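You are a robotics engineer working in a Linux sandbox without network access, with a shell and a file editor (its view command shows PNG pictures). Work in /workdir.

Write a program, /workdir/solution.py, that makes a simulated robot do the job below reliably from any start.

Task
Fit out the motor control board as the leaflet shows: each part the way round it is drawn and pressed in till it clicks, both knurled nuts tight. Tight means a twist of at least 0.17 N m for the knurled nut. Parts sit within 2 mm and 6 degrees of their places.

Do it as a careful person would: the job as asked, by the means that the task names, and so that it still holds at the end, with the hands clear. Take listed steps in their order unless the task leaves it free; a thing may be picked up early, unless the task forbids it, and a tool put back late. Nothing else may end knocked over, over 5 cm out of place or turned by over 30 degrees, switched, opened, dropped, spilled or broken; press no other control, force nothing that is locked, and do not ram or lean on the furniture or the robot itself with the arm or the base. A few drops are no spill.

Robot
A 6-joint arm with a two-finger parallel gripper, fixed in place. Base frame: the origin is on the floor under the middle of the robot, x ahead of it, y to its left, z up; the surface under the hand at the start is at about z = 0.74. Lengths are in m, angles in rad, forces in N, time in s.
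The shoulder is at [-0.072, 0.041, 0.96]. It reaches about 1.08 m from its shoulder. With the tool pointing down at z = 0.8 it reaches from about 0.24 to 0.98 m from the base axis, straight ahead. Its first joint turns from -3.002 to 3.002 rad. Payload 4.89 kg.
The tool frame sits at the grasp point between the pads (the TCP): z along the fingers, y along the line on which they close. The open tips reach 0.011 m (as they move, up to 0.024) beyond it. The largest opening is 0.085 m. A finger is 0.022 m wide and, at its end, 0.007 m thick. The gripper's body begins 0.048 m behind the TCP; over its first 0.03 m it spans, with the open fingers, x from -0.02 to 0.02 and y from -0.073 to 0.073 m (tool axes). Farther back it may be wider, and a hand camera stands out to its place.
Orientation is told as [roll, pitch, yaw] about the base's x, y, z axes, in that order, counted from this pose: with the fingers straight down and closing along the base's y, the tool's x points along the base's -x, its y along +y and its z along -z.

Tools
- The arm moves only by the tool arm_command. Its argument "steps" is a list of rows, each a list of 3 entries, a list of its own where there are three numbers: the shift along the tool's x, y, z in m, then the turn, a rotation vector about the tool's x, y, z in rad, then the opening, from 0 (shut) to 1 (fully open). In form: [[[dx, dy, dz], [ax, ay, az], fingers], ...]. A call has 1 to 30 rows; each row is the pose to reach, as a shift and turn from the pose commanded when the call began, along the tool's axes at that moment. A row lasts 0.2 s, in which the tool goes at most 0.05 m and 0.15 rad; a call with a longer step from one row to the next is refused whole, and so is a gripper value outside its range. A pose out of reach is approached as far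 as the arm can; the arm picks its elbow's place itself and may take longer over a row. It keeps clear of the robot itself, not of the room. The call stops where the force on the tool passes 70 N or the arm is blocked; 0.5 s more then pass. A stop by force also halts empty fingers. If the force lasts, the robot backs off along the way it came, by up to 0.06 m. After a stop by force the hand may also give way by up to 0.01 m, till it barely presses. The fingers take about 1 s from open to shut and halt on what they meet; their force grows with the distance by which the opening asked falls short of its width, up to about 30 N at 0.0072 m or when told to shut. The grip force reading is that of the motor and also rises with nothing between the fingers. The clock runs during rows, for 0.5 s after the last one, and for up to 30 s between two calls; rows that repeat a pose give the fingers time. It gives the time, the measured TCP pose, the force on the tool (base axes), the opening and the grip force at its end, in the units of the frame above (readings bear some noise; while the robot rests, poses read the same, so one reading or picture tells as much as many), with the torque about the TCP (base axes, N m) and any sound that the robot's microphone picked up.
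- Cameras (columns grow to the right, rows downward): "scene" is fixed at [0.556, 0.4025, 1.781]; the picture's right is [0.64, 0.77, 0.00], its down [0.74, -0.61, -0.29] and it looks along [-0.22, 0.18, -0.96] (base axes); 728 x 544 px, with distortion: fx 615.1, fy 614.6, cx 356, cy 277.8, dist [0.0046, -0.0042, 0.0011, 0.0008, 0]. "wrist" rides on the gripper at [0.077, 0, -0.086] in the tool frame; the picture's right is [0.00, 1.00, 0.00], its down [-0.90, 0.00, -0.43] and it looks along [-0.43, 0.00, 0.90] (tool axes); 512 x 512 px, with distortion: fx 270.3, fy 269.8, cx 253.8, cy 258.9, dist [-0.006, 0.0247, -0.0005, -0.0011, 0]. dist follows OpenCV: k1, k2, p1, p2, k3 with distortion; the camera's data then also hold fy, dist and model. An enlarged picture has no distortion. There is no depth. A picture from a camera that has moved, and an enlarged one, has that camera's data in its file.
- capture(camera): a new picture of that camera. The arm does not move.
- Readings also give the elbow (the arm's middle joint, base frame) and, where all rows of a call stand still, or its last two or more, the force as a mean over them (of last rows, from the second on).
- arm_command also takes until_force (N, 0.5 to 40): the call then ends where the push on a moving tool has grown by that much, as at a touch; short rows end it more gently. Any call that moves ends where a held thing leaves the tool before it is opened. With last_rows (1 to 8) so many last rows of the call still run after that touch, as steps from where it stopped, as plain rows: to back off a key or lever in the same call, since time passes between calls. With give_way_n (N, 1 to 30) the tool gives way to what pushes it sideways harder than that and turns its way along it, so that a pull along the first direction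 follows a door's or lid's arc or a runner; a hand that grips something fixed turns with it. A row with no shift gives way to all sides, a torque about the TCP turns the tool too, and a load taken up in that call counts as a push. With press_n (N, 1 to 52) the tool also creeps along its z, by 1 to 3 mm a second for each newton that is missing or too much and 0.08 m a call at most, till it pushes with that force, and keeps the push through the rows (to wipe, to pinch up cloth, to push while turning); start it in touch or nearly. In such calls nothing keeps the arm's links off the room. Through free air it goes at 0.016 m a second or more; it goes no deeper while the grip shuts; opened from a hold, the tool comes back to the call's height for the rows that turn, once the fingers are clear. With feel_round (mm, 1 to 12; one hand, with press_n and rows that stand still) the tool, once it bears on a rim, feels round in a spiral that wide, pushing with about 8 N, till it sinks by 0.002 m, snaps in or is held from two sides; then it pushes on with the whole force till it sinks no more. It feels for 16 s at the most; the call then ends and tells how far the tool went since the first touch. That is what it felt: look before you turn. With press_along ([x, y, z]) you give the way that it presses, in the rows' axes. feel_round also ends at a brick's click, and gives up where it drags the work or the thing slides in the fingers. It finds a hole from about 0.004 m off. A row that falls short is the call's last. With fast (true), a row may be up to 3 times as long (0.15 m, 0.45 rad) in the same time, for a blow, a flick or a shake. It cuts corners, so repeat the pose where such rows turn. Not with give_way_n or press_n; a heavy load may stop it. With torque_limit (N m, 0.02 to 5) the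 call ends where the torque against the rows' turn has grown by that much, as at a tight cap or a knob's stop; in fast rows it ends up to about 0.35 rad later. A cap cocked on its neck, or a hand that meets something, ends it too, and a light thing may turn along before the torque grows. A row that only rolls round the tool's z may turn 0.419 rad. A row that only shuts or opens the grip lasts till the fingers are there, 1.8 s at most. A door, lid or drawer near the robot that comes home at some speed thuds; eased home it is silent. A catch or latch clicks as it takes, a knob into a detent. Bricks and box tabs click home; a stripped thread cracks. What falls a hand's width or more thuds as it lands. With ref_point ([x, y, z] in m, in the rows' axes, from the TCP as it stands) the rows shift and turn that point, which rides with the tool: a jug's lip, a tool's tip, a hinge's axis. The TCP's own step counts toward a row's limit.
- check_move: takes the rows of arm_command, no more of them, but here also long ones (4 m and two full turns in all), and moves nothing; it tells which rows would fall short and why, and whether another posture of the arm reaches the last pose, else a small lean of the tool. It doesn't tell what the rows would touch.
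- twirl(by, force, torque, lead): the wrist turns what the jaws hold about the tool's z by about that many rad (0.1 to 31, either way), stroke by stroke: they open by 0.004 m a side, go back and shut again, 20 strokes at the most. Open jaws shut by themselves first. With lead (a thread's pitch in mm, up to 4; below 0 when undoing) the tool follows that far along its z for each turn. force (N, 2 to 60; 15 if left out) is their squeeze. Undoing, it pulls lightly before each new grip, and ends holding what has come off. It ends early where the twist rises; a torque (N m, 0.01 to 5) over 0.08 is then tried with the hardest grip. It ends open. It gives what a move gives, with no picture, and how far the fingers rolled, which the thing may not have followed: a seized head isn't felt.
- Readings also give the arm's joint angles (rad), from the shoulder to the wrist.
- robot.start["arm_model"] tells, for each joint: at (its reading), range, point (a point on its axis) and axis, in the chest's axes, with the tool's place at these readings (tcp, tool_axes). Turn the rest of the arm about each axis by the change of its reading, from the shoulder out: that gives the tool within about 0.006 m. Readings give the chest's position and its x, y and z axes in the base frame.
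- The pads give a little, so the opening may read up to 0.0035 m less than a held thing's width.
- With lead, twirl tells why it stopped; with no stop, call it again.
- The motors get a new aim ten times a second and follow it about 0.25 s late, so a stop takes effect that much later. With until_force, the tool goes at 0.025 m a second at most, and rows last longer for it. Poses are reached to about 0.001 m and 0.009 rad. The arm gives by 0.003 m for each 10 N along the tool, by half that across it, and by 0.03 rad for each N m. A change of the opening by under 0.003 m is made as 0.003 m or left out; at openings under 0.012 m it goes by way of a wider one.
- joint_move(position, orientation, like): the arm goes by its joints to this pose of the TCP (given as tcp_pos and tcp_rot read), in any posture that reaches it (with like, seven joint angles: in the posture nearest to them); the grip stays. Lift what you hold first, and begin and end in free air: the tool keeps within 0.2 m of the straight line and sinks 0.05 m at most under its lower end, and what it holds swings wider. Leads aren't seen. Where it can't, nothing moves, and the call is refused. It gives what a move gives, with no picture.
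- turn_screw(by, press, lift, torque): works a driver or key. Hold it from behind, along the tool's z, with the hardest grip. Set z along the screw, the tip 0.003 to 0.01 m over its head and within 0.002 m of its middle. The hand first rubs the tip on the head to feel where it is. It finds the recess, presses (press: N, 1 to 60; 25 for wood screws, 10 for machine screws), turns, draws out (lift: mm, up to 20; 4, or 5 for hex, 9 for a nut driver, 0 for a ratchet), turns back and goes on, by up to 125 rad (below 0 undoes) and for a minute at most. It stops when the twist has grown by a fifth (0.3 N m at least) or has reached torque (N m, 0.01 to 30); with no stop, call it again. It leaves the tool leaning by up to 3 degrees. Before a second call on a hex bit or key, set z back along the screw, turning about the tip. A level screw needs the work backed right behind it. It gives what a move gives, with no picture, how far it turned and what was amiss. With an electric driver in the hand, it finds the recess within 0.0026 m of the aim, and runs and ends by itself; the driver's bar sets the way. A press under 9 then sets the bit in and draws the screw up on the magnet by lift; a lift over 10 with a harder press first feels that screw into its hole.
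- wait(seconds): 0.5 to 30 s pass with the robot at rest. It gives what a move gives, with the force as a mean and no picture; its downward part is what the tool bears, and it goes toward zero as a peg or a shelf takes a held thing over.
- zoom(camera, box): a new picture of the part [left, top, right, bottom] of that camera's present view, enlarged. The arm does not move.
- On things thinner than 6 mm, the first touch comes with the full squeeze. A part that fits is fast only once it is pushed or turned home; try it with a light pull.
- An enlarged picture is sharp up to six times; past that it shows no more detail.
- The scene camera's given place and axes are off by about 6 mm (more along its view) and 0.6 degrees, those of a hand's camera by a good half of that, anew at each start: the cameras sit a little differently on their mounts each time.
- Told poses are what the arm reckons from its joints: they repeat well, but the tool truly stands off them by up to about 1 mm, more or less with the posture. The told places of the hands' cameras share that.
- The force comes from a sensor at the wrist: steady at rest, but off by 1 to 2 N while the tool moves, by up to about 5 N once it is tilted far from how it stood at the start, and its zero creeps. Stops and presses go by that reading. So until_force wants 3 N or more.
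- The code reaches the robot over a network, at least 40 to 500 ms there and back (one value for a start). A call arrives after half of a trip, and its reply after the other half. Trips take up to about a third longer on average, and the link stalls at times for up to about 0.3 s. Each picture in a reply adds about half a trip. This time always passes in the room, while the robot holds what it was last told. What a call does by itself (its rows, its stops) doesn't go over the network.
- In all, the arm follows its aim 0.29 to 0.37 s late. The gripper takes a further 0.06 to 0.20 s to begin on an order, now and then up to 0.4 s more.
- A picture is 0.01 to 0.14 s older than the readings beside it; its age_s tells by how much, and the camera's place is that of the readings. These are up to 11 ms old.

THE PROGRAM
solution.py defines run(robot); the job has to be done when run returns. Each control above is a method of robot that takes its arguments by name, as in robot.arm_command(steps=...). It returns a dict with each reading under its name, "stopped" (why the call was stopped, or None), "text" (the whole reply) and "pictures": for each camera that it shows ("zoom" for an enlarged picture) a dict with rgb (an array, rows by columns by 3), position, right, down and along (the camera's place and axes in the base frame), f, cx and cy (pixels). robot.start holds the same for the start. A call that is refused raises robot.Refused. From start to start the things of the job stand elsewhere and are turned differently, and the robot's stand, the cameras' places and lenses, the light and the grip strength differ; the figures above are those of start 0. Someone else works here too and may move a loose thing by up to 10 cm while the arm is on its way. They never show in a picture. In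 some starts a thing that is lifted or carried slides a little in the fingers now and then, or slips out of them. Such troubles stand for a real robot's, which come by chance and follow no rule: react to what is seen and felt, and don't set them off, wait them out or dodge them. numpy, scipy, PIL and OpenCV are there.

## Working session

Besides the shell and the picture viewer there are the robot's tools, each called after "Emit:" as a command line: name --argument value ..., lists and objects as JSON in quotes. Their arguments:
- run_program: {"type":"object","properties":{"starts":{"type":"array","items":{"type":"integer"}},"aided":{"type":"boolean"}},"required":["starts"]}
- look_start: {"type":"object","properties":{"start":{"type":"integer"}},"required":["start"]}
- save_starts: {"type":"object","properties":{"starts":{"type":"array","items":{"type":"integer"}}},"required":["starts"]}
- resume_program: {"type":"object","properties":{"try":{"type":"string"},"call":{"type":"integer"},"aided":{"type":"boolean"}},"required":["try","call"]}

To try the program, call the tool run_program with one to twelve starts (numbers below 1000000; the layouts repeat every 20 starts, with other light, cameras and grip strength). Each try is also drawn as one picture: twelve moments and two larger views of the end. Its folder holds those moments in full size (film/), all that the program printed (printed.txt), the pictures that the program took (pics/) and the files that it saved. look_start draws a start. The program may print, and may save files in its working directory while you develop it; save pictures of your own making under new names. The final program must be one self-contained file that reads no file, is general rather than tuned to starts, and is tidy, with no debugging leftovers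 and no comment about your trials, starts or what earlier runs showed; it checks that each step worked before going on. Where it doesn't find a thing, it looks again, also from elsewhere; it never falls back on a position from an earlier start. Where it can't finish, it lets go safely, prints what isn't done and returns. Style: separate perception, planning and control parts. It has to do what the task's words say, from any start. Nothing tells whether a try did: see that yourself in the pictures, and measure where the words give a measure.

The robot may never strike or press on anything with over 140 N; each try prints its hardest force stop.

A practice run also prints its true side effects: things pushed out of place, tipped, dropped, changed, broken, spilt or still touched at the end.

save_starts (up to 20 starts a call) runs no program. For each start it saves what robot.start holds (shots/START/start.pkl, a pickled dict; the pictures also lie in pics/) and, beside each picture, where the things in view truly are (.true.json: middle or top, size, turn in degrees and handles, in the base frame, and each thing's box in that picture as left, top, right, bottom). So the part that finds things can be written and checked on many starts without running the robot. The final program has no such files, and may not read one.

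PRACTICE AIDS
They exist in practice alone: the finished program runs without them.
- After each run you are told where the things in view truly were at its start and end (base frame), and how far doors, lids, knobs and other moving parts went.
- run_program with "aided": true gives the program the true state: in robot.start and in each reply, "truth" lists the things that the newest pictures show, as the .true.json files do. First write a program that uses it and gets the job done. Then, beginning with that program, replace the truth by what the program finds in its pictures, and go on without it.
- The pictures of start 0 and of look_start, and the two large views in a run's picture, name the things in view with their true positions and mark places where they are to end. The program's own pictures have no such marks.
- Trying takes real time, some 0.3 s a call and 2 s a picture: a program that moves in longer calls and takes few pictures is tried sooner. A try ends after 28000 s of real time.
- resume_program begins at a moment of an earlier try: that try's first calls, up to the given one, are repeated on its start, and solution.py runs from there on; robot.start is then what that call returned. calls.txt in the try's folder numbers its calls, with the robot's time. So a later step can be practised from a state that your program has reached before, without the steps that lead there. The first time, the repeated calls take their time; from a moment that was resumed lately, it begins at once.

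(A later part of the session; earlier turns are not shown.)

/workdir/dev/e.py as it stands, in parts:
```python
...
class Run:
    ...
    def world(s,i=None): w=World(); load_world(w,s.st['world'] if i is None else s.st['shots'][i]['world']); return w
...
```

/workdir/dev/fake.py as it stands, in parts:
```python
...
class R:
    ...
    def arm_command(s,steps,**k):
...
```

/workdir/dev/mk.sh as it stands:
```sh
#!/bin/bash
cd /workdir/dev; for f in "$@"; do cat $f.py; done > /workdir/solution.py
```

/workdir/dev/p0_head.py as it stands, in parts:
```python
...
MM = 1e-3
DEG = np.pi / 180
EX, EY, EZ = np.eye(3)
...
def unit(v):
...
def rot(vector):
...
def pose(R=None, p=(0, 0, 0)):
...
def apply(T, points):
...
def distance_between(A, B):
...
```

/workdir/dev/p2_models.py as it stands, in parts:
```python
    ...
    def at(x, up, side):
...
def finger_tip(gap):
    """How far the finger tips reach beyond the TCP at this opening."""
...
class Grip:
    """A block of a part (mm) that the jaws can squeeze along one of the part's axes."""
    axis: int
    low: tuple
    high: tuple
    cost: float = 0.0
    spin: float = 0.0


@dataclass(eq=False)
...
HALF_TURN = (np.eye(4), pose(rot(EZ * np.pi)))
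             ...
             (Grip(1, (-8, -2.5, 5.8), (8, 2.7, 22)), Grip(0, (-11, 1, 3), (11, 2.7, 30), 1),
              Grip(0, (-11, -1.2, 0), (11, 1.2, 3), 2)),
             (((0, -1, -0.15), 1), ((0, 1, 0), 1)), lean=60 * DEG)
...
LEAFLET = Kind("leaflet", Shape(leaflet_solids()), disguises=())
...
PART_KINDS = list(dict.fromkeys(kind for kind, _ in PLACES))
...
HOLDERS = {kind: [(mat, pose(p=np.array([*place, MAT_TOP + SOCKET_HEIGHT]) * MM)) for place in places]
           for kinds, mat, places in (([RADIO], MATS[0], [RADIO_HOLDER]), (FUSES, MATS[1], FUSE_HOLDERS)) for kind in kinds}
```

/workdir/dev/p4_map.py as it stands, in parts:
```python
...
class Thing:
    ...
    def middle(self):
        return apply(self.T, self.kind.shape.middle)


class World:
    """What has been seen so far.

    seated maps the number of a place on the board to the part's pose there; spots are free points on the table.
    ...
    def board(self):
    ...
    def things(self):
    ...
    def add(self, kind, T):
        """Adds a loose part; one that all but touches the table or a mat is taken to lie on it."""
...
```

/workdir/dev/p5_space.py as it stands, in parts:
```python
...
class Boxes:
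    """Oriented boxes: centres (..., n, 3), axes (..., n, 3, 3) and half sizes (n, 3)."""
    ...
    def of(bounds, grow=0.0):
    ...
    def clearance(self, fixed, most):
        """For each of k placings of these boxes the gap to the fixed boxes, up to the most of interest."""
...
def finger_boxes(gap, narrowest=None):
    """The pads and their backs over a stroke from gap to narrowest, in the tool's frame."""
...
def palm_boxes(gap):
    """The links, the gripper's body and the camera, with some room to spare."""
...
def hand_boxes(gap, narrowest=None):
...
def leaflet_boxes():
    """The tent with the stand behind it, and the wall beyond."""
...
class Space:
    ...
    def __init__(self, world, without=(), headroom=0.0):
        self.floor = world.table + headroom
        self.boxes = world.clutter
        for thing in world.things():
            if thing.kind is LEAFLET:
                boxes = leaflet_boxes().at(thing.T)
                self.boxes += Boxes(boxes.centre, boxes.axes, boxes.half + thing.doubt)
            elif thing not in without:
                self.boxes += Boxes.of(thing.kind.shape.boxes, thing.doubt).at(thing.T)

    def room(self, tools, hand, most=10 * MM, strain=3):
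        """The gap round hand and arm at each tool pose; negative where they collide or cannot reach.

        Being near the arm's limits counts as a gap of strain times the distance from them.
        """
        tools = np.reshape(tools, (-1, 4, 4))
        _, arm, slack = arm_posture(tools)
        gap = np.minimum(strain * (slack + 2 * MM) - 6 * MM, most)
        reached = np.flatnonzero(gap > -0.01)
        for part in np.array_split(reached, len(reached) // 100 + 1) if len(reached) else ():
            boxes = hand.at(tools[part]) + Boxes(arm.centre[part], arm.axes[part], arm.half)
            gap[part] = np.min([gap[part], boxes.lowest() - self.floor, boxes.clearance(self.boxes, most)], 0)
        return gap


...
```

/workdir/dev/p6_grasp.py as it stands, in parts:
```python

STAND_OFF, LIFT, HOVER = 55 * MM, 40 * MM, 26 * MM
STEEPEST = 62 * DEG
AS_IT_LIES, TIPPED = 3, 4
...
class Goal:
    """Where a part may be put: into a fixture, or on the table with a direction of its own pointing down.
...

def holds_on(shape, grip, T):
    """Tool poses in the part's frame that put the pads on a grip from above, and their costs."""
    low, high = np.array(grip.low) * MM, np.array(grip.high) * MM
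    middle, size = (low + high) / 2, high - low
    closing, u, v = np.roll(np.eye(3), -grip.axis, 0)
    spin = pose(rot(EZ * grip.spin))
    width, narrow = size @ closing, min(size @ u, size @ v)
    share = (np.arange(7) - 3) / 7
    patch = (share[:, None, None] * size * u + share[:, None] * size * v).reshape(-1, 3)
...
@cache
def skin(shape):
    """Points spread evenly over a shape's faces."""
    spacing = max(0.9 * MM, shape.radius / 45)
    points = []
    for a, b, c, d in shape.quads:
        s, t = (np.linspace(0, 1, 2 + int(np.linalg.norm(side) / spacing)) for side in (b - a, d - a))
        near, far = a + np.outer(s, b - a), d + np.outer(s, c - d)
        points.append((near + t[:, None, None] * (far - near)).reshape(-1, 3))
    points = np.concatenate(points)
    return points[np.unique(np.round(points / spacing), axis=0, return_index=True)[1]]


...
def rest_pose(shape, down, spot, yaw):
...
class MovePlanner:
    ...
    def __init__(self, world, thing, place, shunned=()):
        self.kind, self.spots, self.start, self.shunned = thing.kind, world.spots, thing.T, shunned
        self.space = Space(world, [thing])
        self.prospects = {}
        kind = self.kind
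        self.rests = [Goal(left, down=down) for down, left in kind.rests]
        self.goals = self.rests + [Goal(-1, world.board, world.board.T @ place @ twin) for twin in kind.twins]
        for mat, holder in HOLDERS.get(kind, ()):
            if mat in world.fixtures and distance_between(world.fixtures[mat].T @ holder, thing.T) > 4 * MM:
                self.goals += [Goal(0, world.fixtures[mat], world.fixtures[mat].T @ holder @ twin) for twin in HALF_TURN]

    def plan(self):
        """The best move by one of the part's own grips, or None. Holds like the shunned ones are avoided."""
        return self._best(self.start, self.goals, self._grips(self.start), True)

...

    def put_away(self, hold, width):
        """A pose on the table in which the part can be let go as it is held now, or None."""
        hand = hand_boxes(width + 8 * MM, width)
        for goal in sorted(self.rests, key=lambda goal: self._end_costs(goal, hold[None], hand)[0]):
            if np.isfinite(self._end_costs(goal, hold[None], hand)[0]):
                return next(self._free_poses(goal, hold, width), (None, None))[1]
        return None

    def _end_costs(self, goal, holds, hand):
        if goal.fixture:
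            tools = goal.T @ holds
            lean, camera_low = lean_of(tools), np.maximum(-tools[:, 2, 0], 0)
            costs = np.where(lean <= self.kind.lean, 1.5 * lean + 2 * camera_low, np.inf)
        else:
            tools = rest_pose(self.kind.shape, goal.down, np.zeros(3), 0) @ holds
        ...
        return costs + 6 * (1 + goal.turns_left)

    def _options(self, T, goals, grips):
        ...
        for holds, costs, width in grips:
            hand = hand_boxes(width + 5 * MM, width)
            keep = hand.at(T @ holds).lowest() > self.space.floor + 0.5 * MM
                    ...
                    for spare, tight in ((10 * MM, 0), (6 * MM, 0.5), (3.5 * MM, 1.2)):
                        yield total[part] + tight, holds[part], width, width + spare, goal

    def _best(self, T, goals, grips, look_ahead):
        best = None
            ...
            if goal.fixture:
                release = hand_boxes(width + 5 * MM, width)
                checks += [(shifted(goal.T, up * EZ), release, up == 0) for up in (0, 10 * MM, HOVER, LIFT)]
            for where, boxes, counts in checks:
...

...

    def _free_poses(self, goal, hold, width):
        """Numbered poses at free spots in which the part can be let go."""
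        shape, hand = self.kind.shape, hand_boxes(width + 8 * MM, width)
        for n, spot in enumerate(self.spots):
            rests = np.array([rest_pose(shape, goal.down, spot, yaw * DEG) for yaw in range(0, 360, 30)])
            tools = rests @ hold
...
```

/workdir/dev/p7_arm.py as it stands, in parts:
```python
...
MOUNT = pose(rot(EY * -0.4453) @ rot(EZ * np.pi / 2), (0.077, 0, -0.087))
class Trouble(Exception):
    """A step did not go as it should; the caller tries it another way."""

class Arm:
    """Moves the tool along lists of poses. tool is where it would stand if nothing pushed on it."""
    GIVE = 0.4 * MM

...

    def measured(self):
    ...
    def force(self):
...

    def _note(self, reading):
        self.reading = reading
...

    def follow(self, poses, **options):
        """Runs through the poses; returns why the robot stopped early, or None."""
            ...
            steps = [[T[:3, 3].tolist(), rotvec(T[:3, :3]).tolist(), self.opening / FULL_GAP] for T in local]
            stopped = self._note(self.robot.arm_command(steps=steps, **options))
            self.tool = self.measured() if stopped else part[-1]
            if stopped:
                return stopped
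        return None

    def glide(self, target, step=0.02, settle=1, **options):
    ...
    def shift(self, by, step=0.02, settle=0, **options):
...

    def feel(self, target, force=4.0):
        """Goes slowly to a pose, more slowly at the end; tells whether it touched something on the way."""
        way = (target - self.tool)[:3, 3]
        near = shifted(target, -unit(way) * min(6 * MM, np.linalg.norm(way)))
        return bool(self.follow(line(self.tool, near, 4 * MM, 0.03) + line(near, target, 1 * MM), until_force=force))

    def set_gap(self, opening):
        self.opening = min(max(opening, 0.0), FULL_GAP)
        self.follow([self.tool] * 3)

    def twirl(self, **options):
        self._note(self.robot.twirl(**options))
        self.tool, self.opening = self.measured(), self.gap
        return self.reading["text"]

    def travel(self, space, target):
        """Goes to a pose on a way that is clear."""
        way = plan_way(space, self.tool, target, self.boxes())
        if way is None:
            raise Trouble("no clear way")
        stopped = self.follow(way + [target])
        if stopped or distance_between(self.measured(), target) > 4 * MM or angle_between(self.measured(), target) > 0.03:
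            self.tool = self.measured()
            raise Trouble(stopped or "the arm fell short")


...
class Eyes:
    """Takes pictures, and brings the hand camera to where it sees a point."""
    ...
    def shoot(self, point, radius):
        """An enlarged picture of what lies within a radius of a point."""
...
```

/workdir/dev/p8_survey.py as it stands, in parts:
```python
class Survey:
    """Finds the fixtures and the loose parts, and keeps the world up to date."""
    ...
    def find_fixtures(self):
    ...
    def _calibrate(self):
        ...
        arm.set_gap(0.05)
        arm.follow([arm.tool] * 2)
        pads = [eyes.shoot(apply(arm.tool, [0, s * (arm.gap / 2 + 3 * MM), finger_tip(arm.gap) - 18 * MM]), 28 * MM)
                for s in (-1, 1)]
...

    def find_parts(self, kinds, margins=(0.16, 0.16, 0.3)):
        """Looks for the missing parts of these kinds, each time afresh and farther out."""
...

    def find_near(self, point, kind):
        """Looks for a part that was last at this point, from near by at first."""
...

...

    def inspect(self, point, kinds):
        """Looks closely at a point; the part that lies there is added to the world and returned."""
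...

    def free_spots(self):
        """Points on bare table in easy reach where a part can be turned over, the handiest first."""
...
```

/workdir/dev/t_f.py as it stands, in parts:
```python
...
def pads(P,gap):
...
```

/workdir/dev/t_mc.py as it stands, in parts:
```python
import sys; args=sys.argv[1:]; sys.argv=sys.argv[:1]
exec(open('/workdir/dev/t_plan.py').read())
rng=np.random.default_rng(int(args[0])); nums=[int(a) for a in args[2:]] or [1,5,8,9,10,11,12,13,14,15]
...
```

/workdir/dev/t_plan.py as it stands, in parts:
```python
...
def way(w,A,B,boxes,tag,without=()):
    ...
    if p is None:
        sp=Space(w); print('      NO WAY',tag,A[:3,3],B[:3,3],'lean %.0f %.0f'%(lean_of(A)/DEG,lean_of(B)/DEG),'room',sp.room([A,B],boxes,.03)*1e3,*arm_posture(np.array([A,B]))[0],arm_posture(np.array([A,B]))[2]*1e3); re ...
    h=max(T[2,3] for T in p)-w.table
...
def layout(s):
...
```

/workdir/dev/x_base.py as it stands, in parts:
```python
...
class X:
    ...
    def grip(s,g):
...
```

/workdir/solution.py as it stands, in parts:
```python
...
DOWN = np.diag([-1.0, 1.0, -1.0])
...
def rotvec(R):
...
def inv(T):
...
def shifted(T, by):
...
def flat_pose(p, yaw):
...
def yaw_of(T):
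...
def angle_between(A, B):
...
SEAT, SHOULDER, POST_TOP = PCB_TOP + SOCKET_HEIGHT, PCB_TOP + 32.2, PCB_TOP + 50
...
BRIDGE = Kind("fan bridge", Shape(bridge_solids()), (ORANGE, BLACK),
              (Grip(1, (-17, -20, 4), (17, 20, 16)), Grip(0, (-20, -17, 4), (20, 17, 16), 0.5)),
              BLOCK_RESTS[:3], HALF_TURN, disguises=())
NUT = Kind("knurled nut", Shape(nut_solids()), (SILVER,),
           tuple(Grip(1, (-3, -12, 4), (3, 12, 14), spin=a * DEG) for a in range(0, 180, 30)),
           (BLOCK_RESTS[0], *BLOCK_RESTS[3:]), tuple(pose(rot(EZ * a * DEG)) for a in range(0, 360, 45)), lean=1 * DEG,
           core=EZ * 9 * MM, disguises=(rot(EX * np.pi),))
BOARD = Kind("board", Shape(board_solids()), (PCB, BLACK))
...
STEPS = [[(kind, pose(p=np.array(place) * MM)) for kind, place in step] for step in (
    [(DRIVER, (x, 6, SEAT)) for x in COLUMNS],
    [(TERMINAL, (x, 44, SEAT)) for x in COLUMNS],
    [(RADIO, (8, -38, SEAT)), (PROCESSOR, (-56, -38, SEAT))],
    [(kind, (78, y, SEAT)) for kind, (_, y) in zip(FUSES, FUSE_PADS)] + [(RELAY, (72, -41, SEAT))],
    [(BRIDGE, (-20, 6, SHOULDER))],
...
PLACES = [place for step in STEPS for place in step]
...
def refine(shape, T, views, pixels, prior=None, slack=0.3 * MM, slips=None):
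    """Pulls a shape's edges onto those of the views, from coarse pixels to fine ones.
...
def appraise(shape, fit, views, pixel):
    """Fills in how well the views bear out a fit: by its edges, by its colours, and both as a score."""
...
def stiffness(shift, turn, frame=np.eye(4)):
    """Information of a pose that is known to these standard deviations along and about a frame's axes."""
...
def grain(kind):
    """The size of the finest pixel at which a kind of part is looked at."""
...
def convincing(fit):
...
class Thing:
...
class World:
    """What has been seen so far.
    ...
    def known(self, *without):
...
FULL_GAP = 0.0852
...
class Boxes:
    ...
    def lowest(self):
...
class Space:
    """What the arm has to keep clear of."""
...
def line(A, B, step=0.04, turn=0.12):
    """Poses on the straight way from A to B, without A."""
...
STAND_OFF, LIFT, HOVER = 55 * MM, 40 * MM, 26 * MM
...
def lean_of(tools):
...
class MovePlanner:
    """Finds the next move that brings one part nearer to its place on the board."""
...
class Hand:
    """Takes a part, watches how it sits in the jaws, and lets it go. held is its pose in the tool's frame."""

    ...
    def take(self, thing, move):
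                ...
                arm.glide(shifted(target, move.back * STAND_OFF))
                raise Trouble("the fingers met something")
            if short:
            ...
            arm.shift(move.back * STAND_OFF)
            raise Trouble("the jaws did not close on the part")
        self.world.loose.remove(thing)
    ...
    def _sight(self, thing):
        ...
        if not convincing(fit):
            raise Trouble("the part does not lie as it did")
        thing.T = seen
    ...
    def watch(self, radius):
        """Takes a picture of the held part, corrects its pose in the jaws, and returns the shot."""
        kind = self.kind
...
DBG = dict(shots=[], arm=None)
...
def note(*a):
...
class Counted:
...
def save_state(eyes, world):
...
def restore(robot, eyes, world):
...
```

```bash
cd /workdir/dev; python3 - <<'EOF'
s=open('p6_grasp.py').read()
a=s.index('def holds_on'); b=s.index('@cache\ndef skin')
s=s[:a]+'''def opened(width, spare):
    """An opening that is wider than a part by some spare, and that the jaws go to directly."""
    return max(width + spare, 12.5 * MM)


def holds_on(shape, grip, T):
    """Tool poses in the part's frame that put the pads on a grip from above, their costs, and the grip's width."""
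    low, high = np.array(grip.low) * MM, np.array(grip.high) * MM
    middle, size = (low + high) / 2, high - low
    closing, u, v = np.roll(np.eye(3), -grip.axis, 0)
    spin = pose(rot(EZ * grip.spin))
    up, floor = (T @ spin)[2, :3], np.min(shape.corners @ T[2, :3]) + 0.7 * MM
    rise = unit(up - closing * (up @ closing))
    width, face = size @ closing, (size @ u) * (size @ v) / MM ** 2
    share = (np.arange(7) - 3) / 7
    patch = middle + (share[:, None, None] * size * u + share[:, None] * size * v).reshape(-1, 3)
    step = 1 * MM if min(size @ u, size @ v) < 6 * MM else 2 * MM
    deep, aside = (g.ravel() for g in np.meshgrid(np.arange(-8 * MM, 15 * MM, step), np.arange(-14 * MM, 15 * MM, 2 * step)))
    holds, costs = [np.zeros((0, 4, 4))], [np.zeros(0)]
    for angle, y in itertools.product(np.arange(0, 360, 5) * DEG, (closing, -closing)):
        z = u * np.cos(angle) + v * np.sin(angle)
        x = np.cross(y, z)
        if up @ z > -np.cos(STEEPEST):
            continue
        tips = middle + np.outer(deep, z) + np.outer(aside, x)
        under = floor - (tips @ up - 11 * MM * abs(x @ up))
        tips += np.outer(under * (under > 0) * (under < step), rise)
        inside = np.minimum((tips @ z)[:, None] - patch @ z, 11 * MM - np.abs((tips @ x)[:, None] - patch @ x))
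        covered = np.clip(inside / (1.5 * MM), 0, 1).mean(1)
        good = covered * face > min(grip.least, 0.3 * face)
        holds.append(np.tile(pose(np.c_[x, y, z]), (good.sum(), 1, 1)))
        holds[-1][:, :3, 3] = tips[good] - finger_tip(width) * z
        costs.append((grip.cost + 20 / (8 + covered * face) + 0.6 * (1 - covered) + 0.02 * np.abs(aside) / MM)[good])
    holds, costs = np.concatenate(holds), np.concatenate(costs)
    if len(holds):
        bounds = shape.boxes[:, :, grip.axis]
        proud = (bounds[:, 0] < low[grip.axis] - 0.4 * MM) | (bounds[:, 1] > high[grip.axis] + 0.4 * MM)
        fingers = finger_boxes(width + 8 * MM, width)[[0, 1, 3, 4]].at(holds)
        free = palm_boxes(width)[:1].at(holds).clearance(Boxes.of(shape.boxes), 1 * MM) > 0
        free &= fingers.clearance(Boxes.of(shape.boxes[proud]), 2 * MM) > (1.4 if grip.least > 3 else 0.7) * MM
        holds, costs = holds[free], costs[free]
    return spin @ holds, costs, width


'''+s[b:]
s=s.replace("STAND_OFF, LIFT, HOVER = 55 * MM, 40 * MM, 26 * MM","STAND_OFF, LIFT, HOVER = 55 * MM, 40 * MM, 55 * MM")
s=s.replace("for up in (0, 10 * MM, HOVER, LIFT)]","for up in (0, 10 * MM, 25 * MM, HOVER)]")
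s=s.replace("hand = hand_boxes(width + 8 * MM, width)\n        for goal","hand = hand_boxes(opened(width, 8 * MM), width)\n        for goal")
s=s.replace("hand = hand_boxes(width + 5 * MM, width)","hand = hand_boxes(opened(width, 5 * MM), width)")
s=s.replace("release = hand_boxes(width + 5 * MM, width)","release = hand_boxes(opened(width, 5 * MM), width)")
s=s.replace("self.kind.shape, hand_boxes(width + 8 * MM, width)","self.kind.shape, hand_boxes(opened(width, 8 * MM), width)")
s=s.replace("holds[part], width, width + spare, goal","holds[part], width, opened(width, spare), goal")
a=s.index('        self.goals = self.rests +'); b=s.index('    def plan(self)')
s=s[:a]+'''        seats = [Goal(-1, world.board, world.board.T @ place @ twin) for twin in kind.twins]
        for mat, holder in HOLDERS.get(kind, ()):
            if mat in world.fixtures and distance_between(world.fixtures[mat].T @ holder, thing.T) > 4 * MM:
                seats += [Goal(0, world.fixtures[mat], world.fixtures[mat].T @ holder @ twin) for twin in HALF_TURN]
        others = sum((other.boxes() for other in world.loose if other is not thing), Boxes.of([]))
        self.goals = self.rests + [goal for goal in seats if Boxes.of(kind.shape.boxes).at(goal.T[None]).clearance(others, 2 * MM) > MM]

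'''+s[b:]
a=s.index('    def put_away'); b=s.index('    def _end_costs')
s=s[:a]+'''    def put_away(self, hold, width):
        """A goal on the table at which the part can be let go as it is held now, or None."""
        hand, down = hand_boxes(opened(width, 8 * MM), width), hold[:3, 2]
        for goal in sorted(self.rests, key=lambda goal: self._end_costs(goal, hold[None], hand)[0]):
            if np.isfinite(self._end_costs(goal, hold[None], hand)[0]):
                for _, T in self._free_poses(goal, hold, width):
                    return Goal(goal.turns_left, T=T)
        for drop in np.array([0, 4, 10, 20]) * MM:
            for _, T in self._free_poses(Goal(TIPPED, down=down), hold, width, drop):
                return Goal(TIPPED, T=T)
        return None

'''+s[b:]
s=s.replace("def _free_poses(self, goal, hold, width):","def _free_poses(self, goal, hold, width, drop=0.0):").replace("rest_pose(shape, goal.down, spot, yaw * DEG)","rest_pose(shape, goal.down, spot + drop * EZ, yaw * DEG)")
open('p6_grasp.py','w').write(s)

s=open('p2_models.py').read()
s=s.replace('''    """A block of a part (mm) that the jaws can squeeze along one of the part's axes."""''','''    """A block of a part (mm) that the jaws can squeeze along one of the part's axes, covering the least area at least."""''')
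s=s.replace("    spin: float = 0.0\n","    spin: float = 0.0\n    least: float = 6.0\n")
s=s.replace("Grip(0, (-11, -1.2, 0), (11, 1.2, 3), 2)),","Grip(0, (-11, -1.2, 0), (11, 1.2, 3), 2), Grip(0, (-8, -2.5, 5.8), (8, 1.1, 22), 2, least=2)),")
open('p2_models.py','w').write(s)

s=open('p4_map.py').read()
s=s.replace('''        return apply(self.T, self.kind.shape.middle)
''','''        return apply(self.T, self.kind.shape.middle)

    def boxes(self):
        boxes = leaflet_boxes() if self.kind is LEAFLET else Boxes.of(self.kind.shape.boxes)
        return Boxes(boxes.centre, boxes.axes, boxes.half + self.doubt).at(self.T)
''')
open('p4_map.py','w').write(s)
s=open('p5_space.py').read()
a=s.index('        self.boxes = world.clutter'); b=s.index('    def room')
s=s[:a]+"        self.boxes = sum((thing.boxes() for thing in world.things() if thing not in without), world.clutter)\n\n"+s[b:]
open('p5_space.py','w').write(s)
EOF
export OMP_NUM_THREADS=1; (timeout 200 python3 t_mc.py 2 24 8 > /tmp/pa.txt 2>&1 ) &  python3 t_plan.py 0 5 6 9 16 > /tmp/pb.txt 2>&1; wait; cat /tmp/pa.txt /tmp/pb.txt | cut -c1-260; python3 - <<'EOF'
exec(open('/workdir/dev/t_plan.py').read())
for s in range(18):
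    w=layout(s); print(s,' '.join('%s%.0f'%(t.kind.name[:3],np.arccos(np.clip(t.T[2,2],-1,1))/DEG) for t in sorted(w.loose,key=lambda t:PART_KINDS.index(t.kind))))
EOF
```

```text
done
0 32 moves 16s yell:[-47>40 c4.7] blue:[42>-45H c5.9][0>0 c1.1] red:[-37>50H c4.9][0>0 c1.1] fan:[44>44 RELOC c6.6 carry^250][0>0 c0.6]
5 35 moves 29s moto:[!8>8 RELOC c4.5][-43>60 c4.4][-0>0 c0.5] yell:[-42>45 c4.9] blue:[-40>10 RELOC-TIP c2.9 T11][57>-30 c6.9] red:[!-37>-37 c5.4][-47>40H c4.6][0>0 c1.0]
6 34 moves 17s moto:[0>0 RELOC c1.2][35>-47 c2.8][53>-45 c3.6][0>0 c0.5] yell:[-47>40 c4.4] blue:[-11>-11 RELOC c7.3][61>-25 c5.8] red:[-42>45H c4.6][-0>0 c1.0]
9 28 moves 19s yell:[!!57>-30 c7.3] blue:[57>-30 c7.2] red:[44>44 RELOC c8.8 carry^170][-31>55H c4.9][-0>0 c1.0]
16 32 moves 23s yell:[33>33 RELOC c7.3][57>-55 c7.6] blue:[40>-10 RELOC-TIP c2.4 T8][-47>40H c4.6][-0>0 c1.0] red:[-47>40H c4.6][-0>0 c1.0]
0 mot180 mot99 mot98 mot180 ter90 ter90 ter90 ter90 rad0 pro0 yel87 blu87 red87 rel90 fan0 knu50 knu2
1 mot180 mot90 mot98 mot98 ter90 ter90 ter90 ter90 rad0 pro0 yel87 blu87 red87 rel90 fan1 knu1 knu1
2 mot180 mot126 mot98 mot98 ter90 ter90 ter90 ter60 rad0 pro104 yel87 blu87 red86 rel90 fan7 knu1 knu1
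3 mot103 mot180 mot180 mot98 ter90 ter90 ter90 ter90 rad0 pro104 yel87 blu87 red87 rel96 fan0 knu1 knu2
4 mot180 mot98 mot180 mot99 ter90 ter90 ter90 ter91 rad0 pro0 yel87 blu113 red87 rel90 fan10 knu1 knu9
5 mot180 mot98 mot98 mot103 ter90 ter90 ter90 ter90 rad0 pro104 yel87 blu180 red87 rel1 fan0 knu1 knu13
6 mot0 mot98 mot180 mot180 ter90 ter90 ter90 ter90 rad0 pro104 yel87 blu86 red87 rel90 fan8 knu1 knu1
7 mot98 mot180 mot178 mot180 ter90 ter90 ter90 ter1 rad0 pro104 yel87 blu87 red87 rel90 fan5 knu1 knu1
8 mot98 mot180 mot98 mot98 ter90 ter90 ter90 ter90 rad0 pro104 yel87 blu86 red86 rel89 fan0 knu1 knu1
9 mot180 mot180 mot99 mot98 ter90 ter90 ter90 ter0 rad0 pro0 yel87 blu87 red86 rel0 fan5 knu1 knu1
10 mot98 mot180 mot99 mot180 ter90 ter90 ter90 ter91 rad0 pro104 yel88 blu87 red87 rel90 fan6 knu1 knu1
11 mot180 mot180 mot180 mot98 ter90 ter90 ter91 ter1 rad0 pro0 yel87 blu87 red87 rel90 fan0 knu1 knu1
12 mot103 mot180 mot98 mot180 ter90 ter90 ter91 ter0 rad0 pro104 yel87 blu87 red87 rel90 fan0 knu1 knu1
13 mot126 mot180 mot180 mot99 ter90 ter90 ter90 ter1 rad0 pro104 yel87 blu87 red87 rel91 fan1 knu1 knu1
14 mot180 mot98 mot180 mot180 ter90 ter90 ter90 ter0 rad0 pro0 yel87 blu88 red88 rel90 fan11 knu1 knu1
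15 mot180 mot98 mot180 mot180 ter90 ter90 ter90 ter90 rad0 pro104 yel67 blu87 red87 rel97 fan14 knu1 knu1
16 mot180 mot99 mot98 mot103 ter90 ter90 ter90 ter90 rad0 pro0 yel112 blu180 red87 rel114 fan0 knu1 knu1
17 mot180 mot180 mot98 mot180 ter90 ter90 ter90 ter90 rad0 pro104 yel87 blu87 red87 rel90 fan1 knu1 knu1
```

```bash
cd /workdir/dev; cat > p4_held.py <<'EOF'


def judge(kind, T, view, steps, information):
    """The fit of a part in one close view, starting from a pose that is known that well."""
    pixels = np.array(steps) * grain(kind)
    return appraise(kind.shape, refine(kind.shape, T, [view], pixels, (T, information), 1e-6), [view], pixels[-1])


def fit_in_jaws(kind, T, view, tool, gap):
    """The fit of a held part that was at T, and whether it has slid or turned between the pads."""
    steady = judge(kind, T, view, (2.2, 1.5, 1, 1), stiffness(np.array([0.6, 0.3, 0.6]) * MM, [0.02, 0.05, 0.02], tool))
    if steady.edges > 0.9 and steady.colour > 1.2:
        note('  steady', steady)
        return steady, False
    pivot = apply(tool, (finger_tip(gap) - 4 * MM) * EZ)
    loosely = stiffness(np.array([2.5, 0.5, 2.5]) * MM, [0.04, 0.2, 0.04], tool)
    fits = []
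    for sag, turn in itertools.product(np.array([-3.5, 0, 3.5, 7, 11]) * MM, np.array([-36, -18, 0, 18, 36]) * DEG):
        R = rot(tool[:3, 1] * turn)
        fits.append(judge(kind, pose(R, pivot - R @ pivot - sag * EZ) @ T, view, (3.5, 2.2), loosely))
    fits = [judge(kind, fit.T, view, (2.2, 1.5, 1, 1), loosely) for fit in sorted(fits, key=lambda fit: -fit.score)[:4]]
    slid = max(fits, key=lambda fit: fit.score + 4 * fit.edges)
    note('  steady', steady, 'slid', slid)
    return (slid, True) if slid.score + 4 * slid.edges > steady.score + 4 * steady.edges + 0.8 else (steady, False)


def fit_over_seat(kind, seat, view, heights):
    """The fit of a part that stands in a seat, at about one of these heights over it."""
    information = stiffness(np.array([0.4, 0.4, 3]) * MM, [0.03, 0.03, 0.02], seat)
    fits = [judge(kind, shifted(seat, height * EZ), view, (3, 2, 1.4, 1), information) for height in heights]
    return max(fits, key=lambda fit: fit.score + 4 * fit.edges)


def fit_fixture_closely(fixture, view, table):
    """The fit of the board or a mat in a close view."""
    T = flat_pose([*fixture.T[:2, 3], table], yaw_of(fixture.T))
    prior = T, stiffness(np.array([1.5, 1.5, 0.5]) * MM, [0.002, 0.002, 0.005])
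    fit = refine(fixture.kind.shape, T, [view], np.array([1, 0.6, 0.4, 0.25]) * MM, prior, 1e-6)
    return appraise(fixture.kind.shape, fit, [view], 0.25 * MM)
EOF
python3 - <<'EOF'
s=open('p7_arm.py').read()
s=s.replace('''class Arm:
''','''class Arm:
''')
s=s.replace('''            stopped = self._note(self.robot.arm_command(steps=steps, **options))
            self.tool = self.measured() if stopped else part[-1]
            if stopped:
                return stopped
''','''            try:
                stopped = self._keep(self.robot.arm_command(steps=steps, **options))
            except self.robot.Refused as refusal:
                raise Trouble(f"the robot refused a move: {refusal}") from refusal
            self.tool = self.measured() if stopped else part[-1]
            if stopped and "left the tool" in stopped:
                raise Trouble("the part slipped from the fingers")
            if stopped:
                return stopped
''')
s=s.replace("def _note(self","def _keep(self").replace("self._note(","self._keep(")
a=s.index('    def feel('); b=s.index('    def set_gap')
s=s[:a]+'''    def feel(self, target, force=4.0):
        """Goes slowly to a pose, more slowly at the end; tells whether something is in the way."""
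        for again in range(4):
            start, way = self.tool, (target - self.tool)[:3, 3]
            near = shifted(target, -unit(way) * min(6 * MM, np.linalg.norm(way)))
            if not self.follow(line(start, near, (1 if again else 4) * MM, 0.03) + line(near, target, 1 * MM), until_force=force):
                return False
            if again and distance_between(start, self.tool) < 0.8 * MM:
                break
        return True

    def rest(self):
        """Stands still for a moment; returns the force on the tool."""
        self.follow([self.tool] * 3)
        return self.force

    def unload(self, free):
        """Backs off till the force on the tool is about what it was in free air."""
        for _ in range(4):
            push = self.force - free
            if np.linalg.norm(push) < 1.5:
                break
            self.shift(push * [0.4, 0.4, 0.9] * self.GIVE, settle=2)

'''+s[b:]
s=s.replace('''        self.opening = min(max(opening, 0.0), FULL_GAP)
        self.follow([self.tool] * 3)
''','''        self.opening = min(opening, FULL_GAP)
        self.rest()
''')
open('p7_arm.py','w').write(s)

s=open('p8_survey.py').read()
s=s.replace("        arm.follow([arm.tool] * 2)\n","        arm.rest()\n")
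s=s.replace('''    def find_near(self, point, kind):''','''    def look_again(self, thing):
        """Finds anew a part that may not lie as it was thought to."""
        self.world.loose.remove(thing)
        if not self.inspect(thing.middle, [thing.kind], thing):
            self.find_near(thing.middle, thing.kind)

    def find_near(self, point, kind):''')
s=s.replace('''    def inspect(self, point, kinds):''','''    def inspect(self, point, kinds, stand_in=None):''')
open('p8_survey.py','w').write(s)
EOF
cat > p9_hand.py <<'EOF'


class Hand:
    """Takes a part, watches how it sits in the jaws, and lets it go. held is its pose in the tool's frame."""

    def __init__(self, arm, eyes, world):
        self.arm, self.eyes, self.world = arm, eyes, world
        self.kind, self.held, self.width = None, None, 0.0

    @property
    def part(self):
        return self.arm.tool @ self.held

    def take(self, thing, move):
        arm, planned = self.arm, thing.T
        arm.opening = move.opening
        arm.travel(Space(self.world), shifted(planned @ move.hold, move.back * STAND_OFF))
        if abs(arm.gap - move.opening) > 1 * MM:
            arm.rest()
        try:
            for short in (10 * MM, 0):
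                self._sight(thing, planned)
                self._approach(thing, move, short)
            arm.set_gap(0)
            note('gripped', arm.gap * 1e3, move.width * 1e3, str(arm.force))
            least = 0.5 * move.width if move.goal.turns_left >= AS_IT_LIES else move.width - 3.5 * MM
            if not least < arm.gap < move.width + 2.5 * MM:
                thing.doubt = 5 * MM
                raise Trouble("the jaws did not close on the part")
        except Trouble:
            arm.set_gap(move.opening)
            arm.glide(shifted(planned @ move.hold, move.back * STAND_OFF), 8 * MM)
            raise
        off = apply(inv(thing.T @ move.hold), arm.measured()[:3, 3]) * [1, 0, 1]
        self.world.loose.remove(thing)
        self.kind, self.width = thing.kind, arm.gap
        self._hold(inv(move.hold @ pose(p=off)))
        arm.follow([shifted(arm.tool, up * EZ) for up in (*np.arange(2, 13, 2) * MM, 20 * MM, 30 * MM, LIFT, LIFT)])
        self.watch()

    def _sight(self, thing, planned):
        """Makes sure that a part lies as the move was planned for, and corrects its pose."""
        kind = thing.kind
        view = self.eyes.view(self.eyes.shoot(thing.middle, kind.shape.radius + 12 * MM), self.world.known(thing))
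        fit = judge(kind, thing.T, view, (4, 2.5, 1.5, 1), stiffness(np.array([1.5, 1.5, 0.4]) * MM, 0.04))
        note('sight', fit, (fit.T - thing.T)[:3, 3], angle_between(fit.T, thing.T) / DEG)
        if not convincing(fit) or fit.edges < 0.75:
            thing.doubt = 5 * MM
            raise Trouble("the part does not lie as it did")
        thing.T = pose(thing.T[:3, :3], fit.T[:3, 3]) if kind is NUT and thing.T[2, 2] > 0.995 else fit.T
        if np.linalg.norm(thing.middle - apply(planned, kind.shape.middle)) > 3 * MM or angle_between(thing.T, planned) > 7 * DEG:
            thing.doubt = 2 * MM
            raise Trouble("the part has shifted")

    def _approach(self, thing, move, short):
        """Feels the way to just short of the hold, or to it; round a thin part the tips go right down to the ground."""
        arm, target = self.arm, thing.T @ move.hold
        ground = apply(thing.T, thing.kind.shape.corners)[:, 2].min()
        grazing = not short and abs(finger_boxes(move.width).at(target).lowest() - ground) < 1.3 * MM
        if grazing:
            target = shifted(target, 0.5 * MM * EZ)
        touched = arm.feel(shifted(target, move.back * short), 4)
        if touched and distance_between(arm.tool, target) > 2 * MM:
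            thing.doubt = 2 * MM
            raise Trouble("the fingers met something")
        if grazing and not touched:
            touched = arm.feel(shifted(target, -2 * MM * EZ), 3)
            note('graze', touched, (arm.tool - target)[:3, 3])

    def _hold(self, held):
        self.held = held
        self.arm.load = Boxes.of(self.kind.shape.boxes).at(held)

    def holding(self):
        return self.kind is not None and self.arm.gap > max(0.3 * self.width, 0.3 * MM)

    def watch(self, radius=0.0):
        """Takes a picture of the held part, corrects its pose in the jaws, and returns the shot."""
        kind = self.kind
        if not self.holding():
            raise Trouble("the part slipped from the fingers")
        shot = self.eyes.shoot(apply(self.part, kind.shape.middle * [1, 1, 0.5]), max(radius, kind.shape.radius + 15 * MM))
        fit, slid = fit_in_jaws(kind, self.part, self.eyes.view(shot, self.world.known()), shot.tool, shot.gap)
        held = inv(shot.tool) @ fit.T
        note('watch', 'SLID' * slid, apply(held, kind.shape.middle) - apply(self.held, kind.shape.middle), str(rotvec(held[:3, :3] @ self.held[:3, :3].T) / DEG))
        if fit.edges < 0.6:
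            raise Trouble("the part does not sit in the jaws as it should")
        self._hold(held)
        return shot

    def carry(self, T):
        self.arm.travel(Space(self.world), T @ inv(self.held))

    def forget(self):
        self.kind, self.arm.load = None, Boxes.of([])

    def let_go(self, spare, way=EZ):
        """Opens the jaws and draws the hand back; returns the pose in which the part was left."""
        arm, part = self.arm, self.arm.measured() @ self.held
        arm.set_gap(opened(self.width, spare))
        self.forget()
        arm.follow([shifted(arm.tool, way * s) for s in np.array([3, 7, 12, 20, 30, 42, 42]) * MM])
        return part

    def set_down(self, goal, blind=False):
        """Lowers the part onto the table till it touches, and leaves it there."""
        arm, kind = self.arm, self.kind
        self.carry(shifted(goal.T, LIFT * EZ))
        if not blind:
            self.watch()
        above = shifted(goal.T, 10 * MM * EZ) @ inv(self.held)
        touched = arm.feel(above, 5)
        free = arm.rest()
        touched = touched or arm.feel(shifted(above, (-30 if blind else -13) * MM * EZ), 3)
        early = (self.part - goal.T)[2, 3]
        note('down', touched, early * 1e3, str(arm.force - free))
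        if early > 6 * MM and not blind:
            self.world.spots = [spot for spot in self.world.spots if np.linalg.norm((spot - goal.T[:3, 3])[:2]) > 0.03]
            arm.shift(LIFT * EZ)
            raise Trouble("the spot is not free")
        arm.rest()
        arm.unload(free)
        self.let_go(8 * MM, unit(EZ - 0.5 * arm.tool[:3, 2]))
        thing = self.world.add(kind, goal.T)
        thing.doubt = 5 * MM * (blind or goal.turns_left >= AS_IT_LIES or abs(early) > 2 * MM)


class Fitter:
    """Puts the held part into its place on the board, or into a holder."""
    SEARCH = np.array([0, 1.3, -1.3, 2.4, -2.4]) * MM
    HARDEST_IN_GRIP, HARDEST, LIGHTLY = 30, 45, 7
    TIGHTENING = (0.24, 0.21, 0.19)

    def __init__(self, arm, eyes, world, hand):
        self.arm, self.eyes, self.world, self.hand = arm, eyes, world, hand
        self.kind, self.fixture, self.place = None, None, None

    @property
    def seat(self):
        return self.fixture.T @ self.place

    def fit(self, goal):
        """Returns the part's pose in the fixture's frame once it is home."""
        self.kind, self.fixture, self.place = self.hand.kind, goal.fixture, inv(goal.fixture.T) @ goal.T
        self.hand.carry(shifted(self.seat, HOVER * EZ))
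        if self.kind is NUT:
            self._screw_on()
        elif self.kind is BRIDGE or goal.fixture.kind is not BOARD:
            self._stand_in()
        else:
            self._plug_in()
        return self.place

    @property
    def entry(self):
        """How high the part stands over its seat when it begins to go in."""
        return (POST_TOP * MM - self.place[2, 3] if self.kind in (BRIDGE, NUT) else 0.0) - self.kind.shape.low[2]

    def _height(self):
        return (self.arm.measured() @ self.hand.held - self.seat)[2, 3]

    def _picture(self, shot):
        """Brings the fixture's pose up to date from a shot; returns the shot's view."""
        held = [(self.kind.shape, self.hand.part)] if self.hand.kind else []
        fit = fit_fixture_closely(self.fixture, self.eyes.view(shot, self.world.known(self.fixture) + held), self.world.table)
        note('fixture', fit, (fit.T @ self.place - self.seat)[:3, 3])
        if fit.edges < 0.55:
            self.fixture.doubt = 1 * MM
            raise Trouble(f"the {self.fixture.kind.name} does not lie as it did")
        self.fixture.T = fit.T
        return self.eyes.view(shot, self.world.known())

    def _line_up(self, aside):
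        """Brings the part to just above its seat, by what the camera shows of both."""
        arm, hand = self.arm, self.hand
        for _ in range(4):
            self._picture(hand.watch(55 * MM))
            if self.kind is NUT:
                self.place = pose(rot(EZ * yaw_of(inv(self.fixture.T) @ hand.part)), self.place[:3, 3])
            sight = unit((self.seat[:3, 3] - apply(arm.tool, MOUNT[:3, 3])) * [1, 1, 0])
            above = shifted(self.seat, (self.entry + 3 * MM) * EZ + aside * sight)
            if Space(self.world).room(self.seat @ inv(hand.held), hand_boxes(hand.width), strain=30)[0] < -1 * MM:
                raise Trouble("the part sits too far askew in the jaws")
            off = distance_between(above, hand.part) + 0.05 * angle_between(above, hand.part)
            if off > 8 * MM:
                arm.glide(shifted(above, 7 * MM * EZ) @ inv(hand.held), 10 * MM, 0)
            if arm.glide(above @ inv(hand.held), 3 * MM, settle=2, until_force=6) or off < 1.5 * MM:
                return

    def _push(self, most, height, deepest):
        """Pushes down harder and harder, yielding sideways; tells whether there was a click.

        It gives up where the part bears on a rim, sinks deeper than its seat, or takes the most force.
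        """
        arm = self.arm
        free, heard = arm.rest(), len(arm.sounds)
        arm.feel(shifted(arm.tool, (deepest - height()) * EZ), 3)
        arm.rest()
        first = height()
        for _ in range(40):
            push = arm.force - free
            note('  press', height() * 1e3, str(push), arm.sounds[-1])
            on_rim = first > self.entry - 1 * MM and push[2] > 11 and first - height() < 0.6 * MM and self.hand.kind
            if "snap" in "".join(arm.sounds[heard:]) or on_rim or push[2] > most or height() < deepest + 0.5 * MM:
                break
            arm.shift(push * [0.35, 0.35, 0] * arm.GIVE - 1.3 * MM * EZ, settle=2)
        arm.unload(free)
        return "snap" in "".join(arm.sounds[heard:])

    def _gauge(self, heights):
        """How high the camera shows the part over its seat; None if it is not seen there."""
        shot = self.eyes.shoot(apply(self.seat, self.kind.shape.middle), max(45 * MM, self.kind.shape.radius + 15 * MM))
        fit = fit_over_seat(self.kind, self.seat, self._picture(shot), heights)
        note('gauge', fit, (inv(self.seat) @ fit.T)[:3, 3], angle_between(fit.T, self.seat) / DEG)
        return (fit.T - self.seat)[2, 3] if fit.edges > 0.65 and fit.T[2, 2] > np.cos(6 * DEG) else None

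    def _back_out(self):
        self.arm.shift((self.entry + 4 * MM - min(self._height(), 0)) * EZ, 3 * MM, settle=1)

    def _leave(self, height):
        """Gives up on a part that has been let go over its seat, so that it is looked for and taken anew."""
        self.world.add(self.kind, shifted(self.seat, (height or 0) * EZ)).doubt = 2 * MM
        raise Trouble(f"the {self.kind.name} is not home")

    def _plug_in(self):
        heights = (0, self.entry / 2, self.entry)
        for aside in self.SEARCH:
            self._line_up(aside)
            clicked = self._push(self.HARDEST_IN_GRIP, self._height, -2.5 * MM)
            height = 0.0 if clicked else self._gauge(heights) if self._height() < self.entry - 1.5 * MM else None
            if height is not None and height < self.entry - 1.5 * MM:
                break
            self._back_out()
        else:
            raise Trouble("the socket was not found")
        self.hand.let_go(5 * MM)
        height = self._gauge(heights)
        for _ in range(2):
            if height is not None and (height > 1.2 * MM or not clicked):
                clicked = self._press_from_above(height) or clicked
                height = self._gauge(heights)
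        if not clicked or (height or 0) > 1.6 * MM:
            self._leave(height)

    def _press_from_above(self, height):
        """Presses the part home with the shut finger tips."""
        arm, corners = self.arm, self.kind.shape.corners
        top = corners[corners[:, 2] > corners[:, 2].max() - 0.5 * MM]
        point = (top.min(0) + top.max(0)) / 2 * [1, 0.5, 1] + finger_tip(0) * EZ
        tools = np.array([self.seat @ pose(rot(EZ * a * DEG) @ DOWN, point) for a in (90, 270, 0, 180, 45, 135, 225, 315)])
        space, hand = Space(self.world), hand_boxes(0)
        room = np.minimum(*(space.room([shifted(tool, up * EZ) for tool in tools], hand, 4 * MM) for up in (0, 25 * MM)))
        tool = tools[room.argmax()]
        space.boxes += Thing(self.kind, shifted(self.seat, height * EZ)).boxes()
        arm.travel(space, shifted(tool, 35 * MM * EZ))
        arm.set_gap(0)
        arm.glide(shifted(tool, (height + 4 * MM) * EZ), 6 * MM, settle=0)
        clicked = self._push(self.HARDEST, lambda: (arm.measured() - tool)[2, 3], -2 * MM)
        arm.shift(40 * MM * EZ, 10 * MM)
        arm.set_gap(40 * MM)
        return clicked

    def _stand_in(self):
        for aside in self.SEARCH * (0.6 if self.kind is BRIDGE else 1):
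            self._line_up(aside)
            self._push(self.LIGHTLY, self._height, -1.5 * MM)
            if self._height() < 2.2 * MM:
                break
            self._back_out()
        else:
            raise Trouble("the part does not go in")
        self.hand.let_go(5 * MM)
        height = self._gauge((0, self.entry / 2, self.entry))
        if height is None or height > 1.5 * MM:
            self._leave(height)

    def _screw_on(self):
        arm = self.arm
        for aside in self.SEARCH * 0.6:
            self._line_up(aside)
            self._push(3, self._height, 0)
            if self._height() < self.entry - 3 * MM:
                break
            self._back_out()
        else:
            raise Trouble("the nut does not go onto its post")
        tight = False
        for torque in (self.TIGHTENING[0],) * 5 + self.TIGHTENING[1:]:
            text = arm.twirl(by=25, force=15, torque=torque, lead=1.0)
            note('twirl', self._height() * 1e3, text[text.find('fingers rolled'):].replace('\n', ' / ')[:300])
            tight = "rose to the torque" in text
            if tight:
                break
        self.hand.let_go(12 * MM)
        height = self._gauge((0, 3 * MM, 6 * MM))
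        if not tight or height is None or height > 1.5 * MM:
            self._leave(height)
EOF
cat > pa_job.py <<'EOF'


class Job:
    """Works through the leaflet's steps, and sets things right where a move goes wrong."""
    MOVES = 14

    def __init__(self, robot):
        self.world, self.arm = World(), Arm(robot)
        self.eyes = Eyes(robot, self.arm, self.world)
        self.survey = Survey(self.arm, self.eyes, self.world)
        self.hand = Hand(self.arm, self.eyes, self.world)
        self.fitter = Fitter(self.arm, self.eyes, self.world, self.hand)
        self.shunned = []

    def look_round(self):
        self.survey.find_fixtures()
        self.survey.find_parts(PART_KINDS, (0.16, 0.16))
        self.world.spots = self.survey.free_spots()

    def fit_parts(self):
        first = 0
        for step in STEPS:
            numbers, first = range(first, first + len(step)), first + len(step)
            for number in (*numbers, *numbers):
                self._fill(number)
            if any(number not in self.world.seated for number in numbers):
                return

    def _fill(self, number):
        """Moves a part, time and again, till it is in the place of this number."""
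        self.shunned = []
        for _ in range(self.MOVES):
            if number in self.world.seated:
                return
            try:
                self._move(number)
            except Trouble as trouble:
                note('TROUBLE', str(trouble))
                with suppress(Trouble):
                    self._recover()

    def _move(self, number):
        world, (kind, place) = self.world, PLACES[number]
        if self.hand.kind:
            self._recover()
        for thing in [thing for thing in world.loose if thing.doubt and thing.kind is kind]:
            self.survey.look_again(thing)
        if not any(thing.kind is kind for thing in world.loose):
            self.survey.find_parts([kind])
        thing, move = self._choose(kind, place)
        note('====', number, thing.kind.name, 'lean %.0f %.0f' % tuple(np.sign(a[2, 0]) * lean_of(a) / DEG for a in (thing.T @ move.hold, move.goal.T @ move.hold)), 'left', move.goal.turns_left, bool(move.goal.fixture), move.width * 1e3, move.opening * 1e3, move.cost)
        self.shunned.append(thing.T @ move.hold)
        self.hand.take(thing, move)
        if move.goal.fixture is None:
            self.hand.set_down(move.goal)
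        elif move.goal.fixture is world.board:
            world.seated[number] = self.fitter.fit(move.goal)
        else:
            world.add(kind, move.goal.fixture.T @ self.fitter.fit(move.goal))
        self.shunned.pop()

    def _choose(self, kind, place):
        """The best next move: of a part of this kind if there is one, or else of what is in its way."""
        world = self.world
        parts = [thing for thing in world.loose if thing.kind is kind]
        others = [thing for thing in world.loose if thing.kind is not kind]
        on_board = [thing for thing in others if np.all(np.abs(apply(inv(world.board.T), thing.middle)) < BOARD.shape.high)]
        beside = [thing for thing in others if any(np.linalg.norm(thing.middle - part.middle) < 0.08 for part in parts)]
        for things, way in ((parts, MovePlanner.plan), (on_board, MovePlanner.relocate),
                            (parts, MovePlanner.relocate), (beside, MovePlanner.relocate)):
            moves = [(thing, way(MovePlanner(world, thing, place, self.shunned))) for thing in things]
            moves = [(thing, move) for thing, move in moves if move]
            if moves:
                return min(moves, key=lambda row: row[1].cost)
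        for thing in parts:
            thing.doubt = 2 * MM
        raise Trouble(f"there is no way to take the {kind.name}")

    def _recover(self):
        """Gets the hand free and empty, and finds again what may have moved."""
        arm, hand, world = self.arm, self.hand, self.world
        kind, point = hand.kind, arm.tool[:3, 3]
        if kind and not hand.holding():
            hand.forget()
        self._rise()
        if hand.kind:
            goal = MovePlanner(world, Thing(kind, hand.part), np.eye(4)).put_away(inv(hand.held), hand.width)
            if goal is None:
                raise Trouble("there is no free spot")
            hand.set_down(goal, blind=True)
        elif kind:
            arm.set_gap(FULL_GAP)
            self.survey.find_near(point, kind)

    def _rise(self):
        """Lifts the hand clear of the board's tallest parts."""
        arm = self.arm
        lack = self.world.table + (POST_TOP + 12) * MM - arm.boxes().at(arm.tool).lowest()
        if lack > 0:
            arm.shift(lack * EZ, 5 * MM, until_force=20)

    def undone(self):
        return [kind.name for number, (kind, _) in enumerate(PLACES) if number not in self.world.seated]
EOF
cat > xa.py <<'EOF'
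def run(robot):
    robot=Counted(robot); job=Job(robot); DBG['arm']=job.arm; n=restore(robot,job.eyes,job.world); w=job.world; t0=time.time()
    L=w.loose; w.loose=[]
    for t in L: w.add(t.kind,t.T)
    job.MOVES=6
    try:
        for num in NUMS.get(n,NUMS[None]):
            job._fill(num); save_state(job.eyes,w)
    finally: save_state(job.eyes,w); print(n,'seated',sorted(w.seated),len(DBG['shots']),int(time.time()-t0),int(time.process_time()))
EOF
echo "p0_head p1_shapes p2_models p3_colour p3_fit p4_cal p4_search p4_held p4_map p5_space p6_grasp p7_arm p8_survey p9_hand pa_job" > base.txt
./mk.sh $(cat base.txt) dbg st xa; echo "NUMS={None:(10,11,12)}" >> ../solution.py; python3 -c "
import sys; sys.path.insert(0,'/workdir'); import solution"
```

```text
(no output)
```

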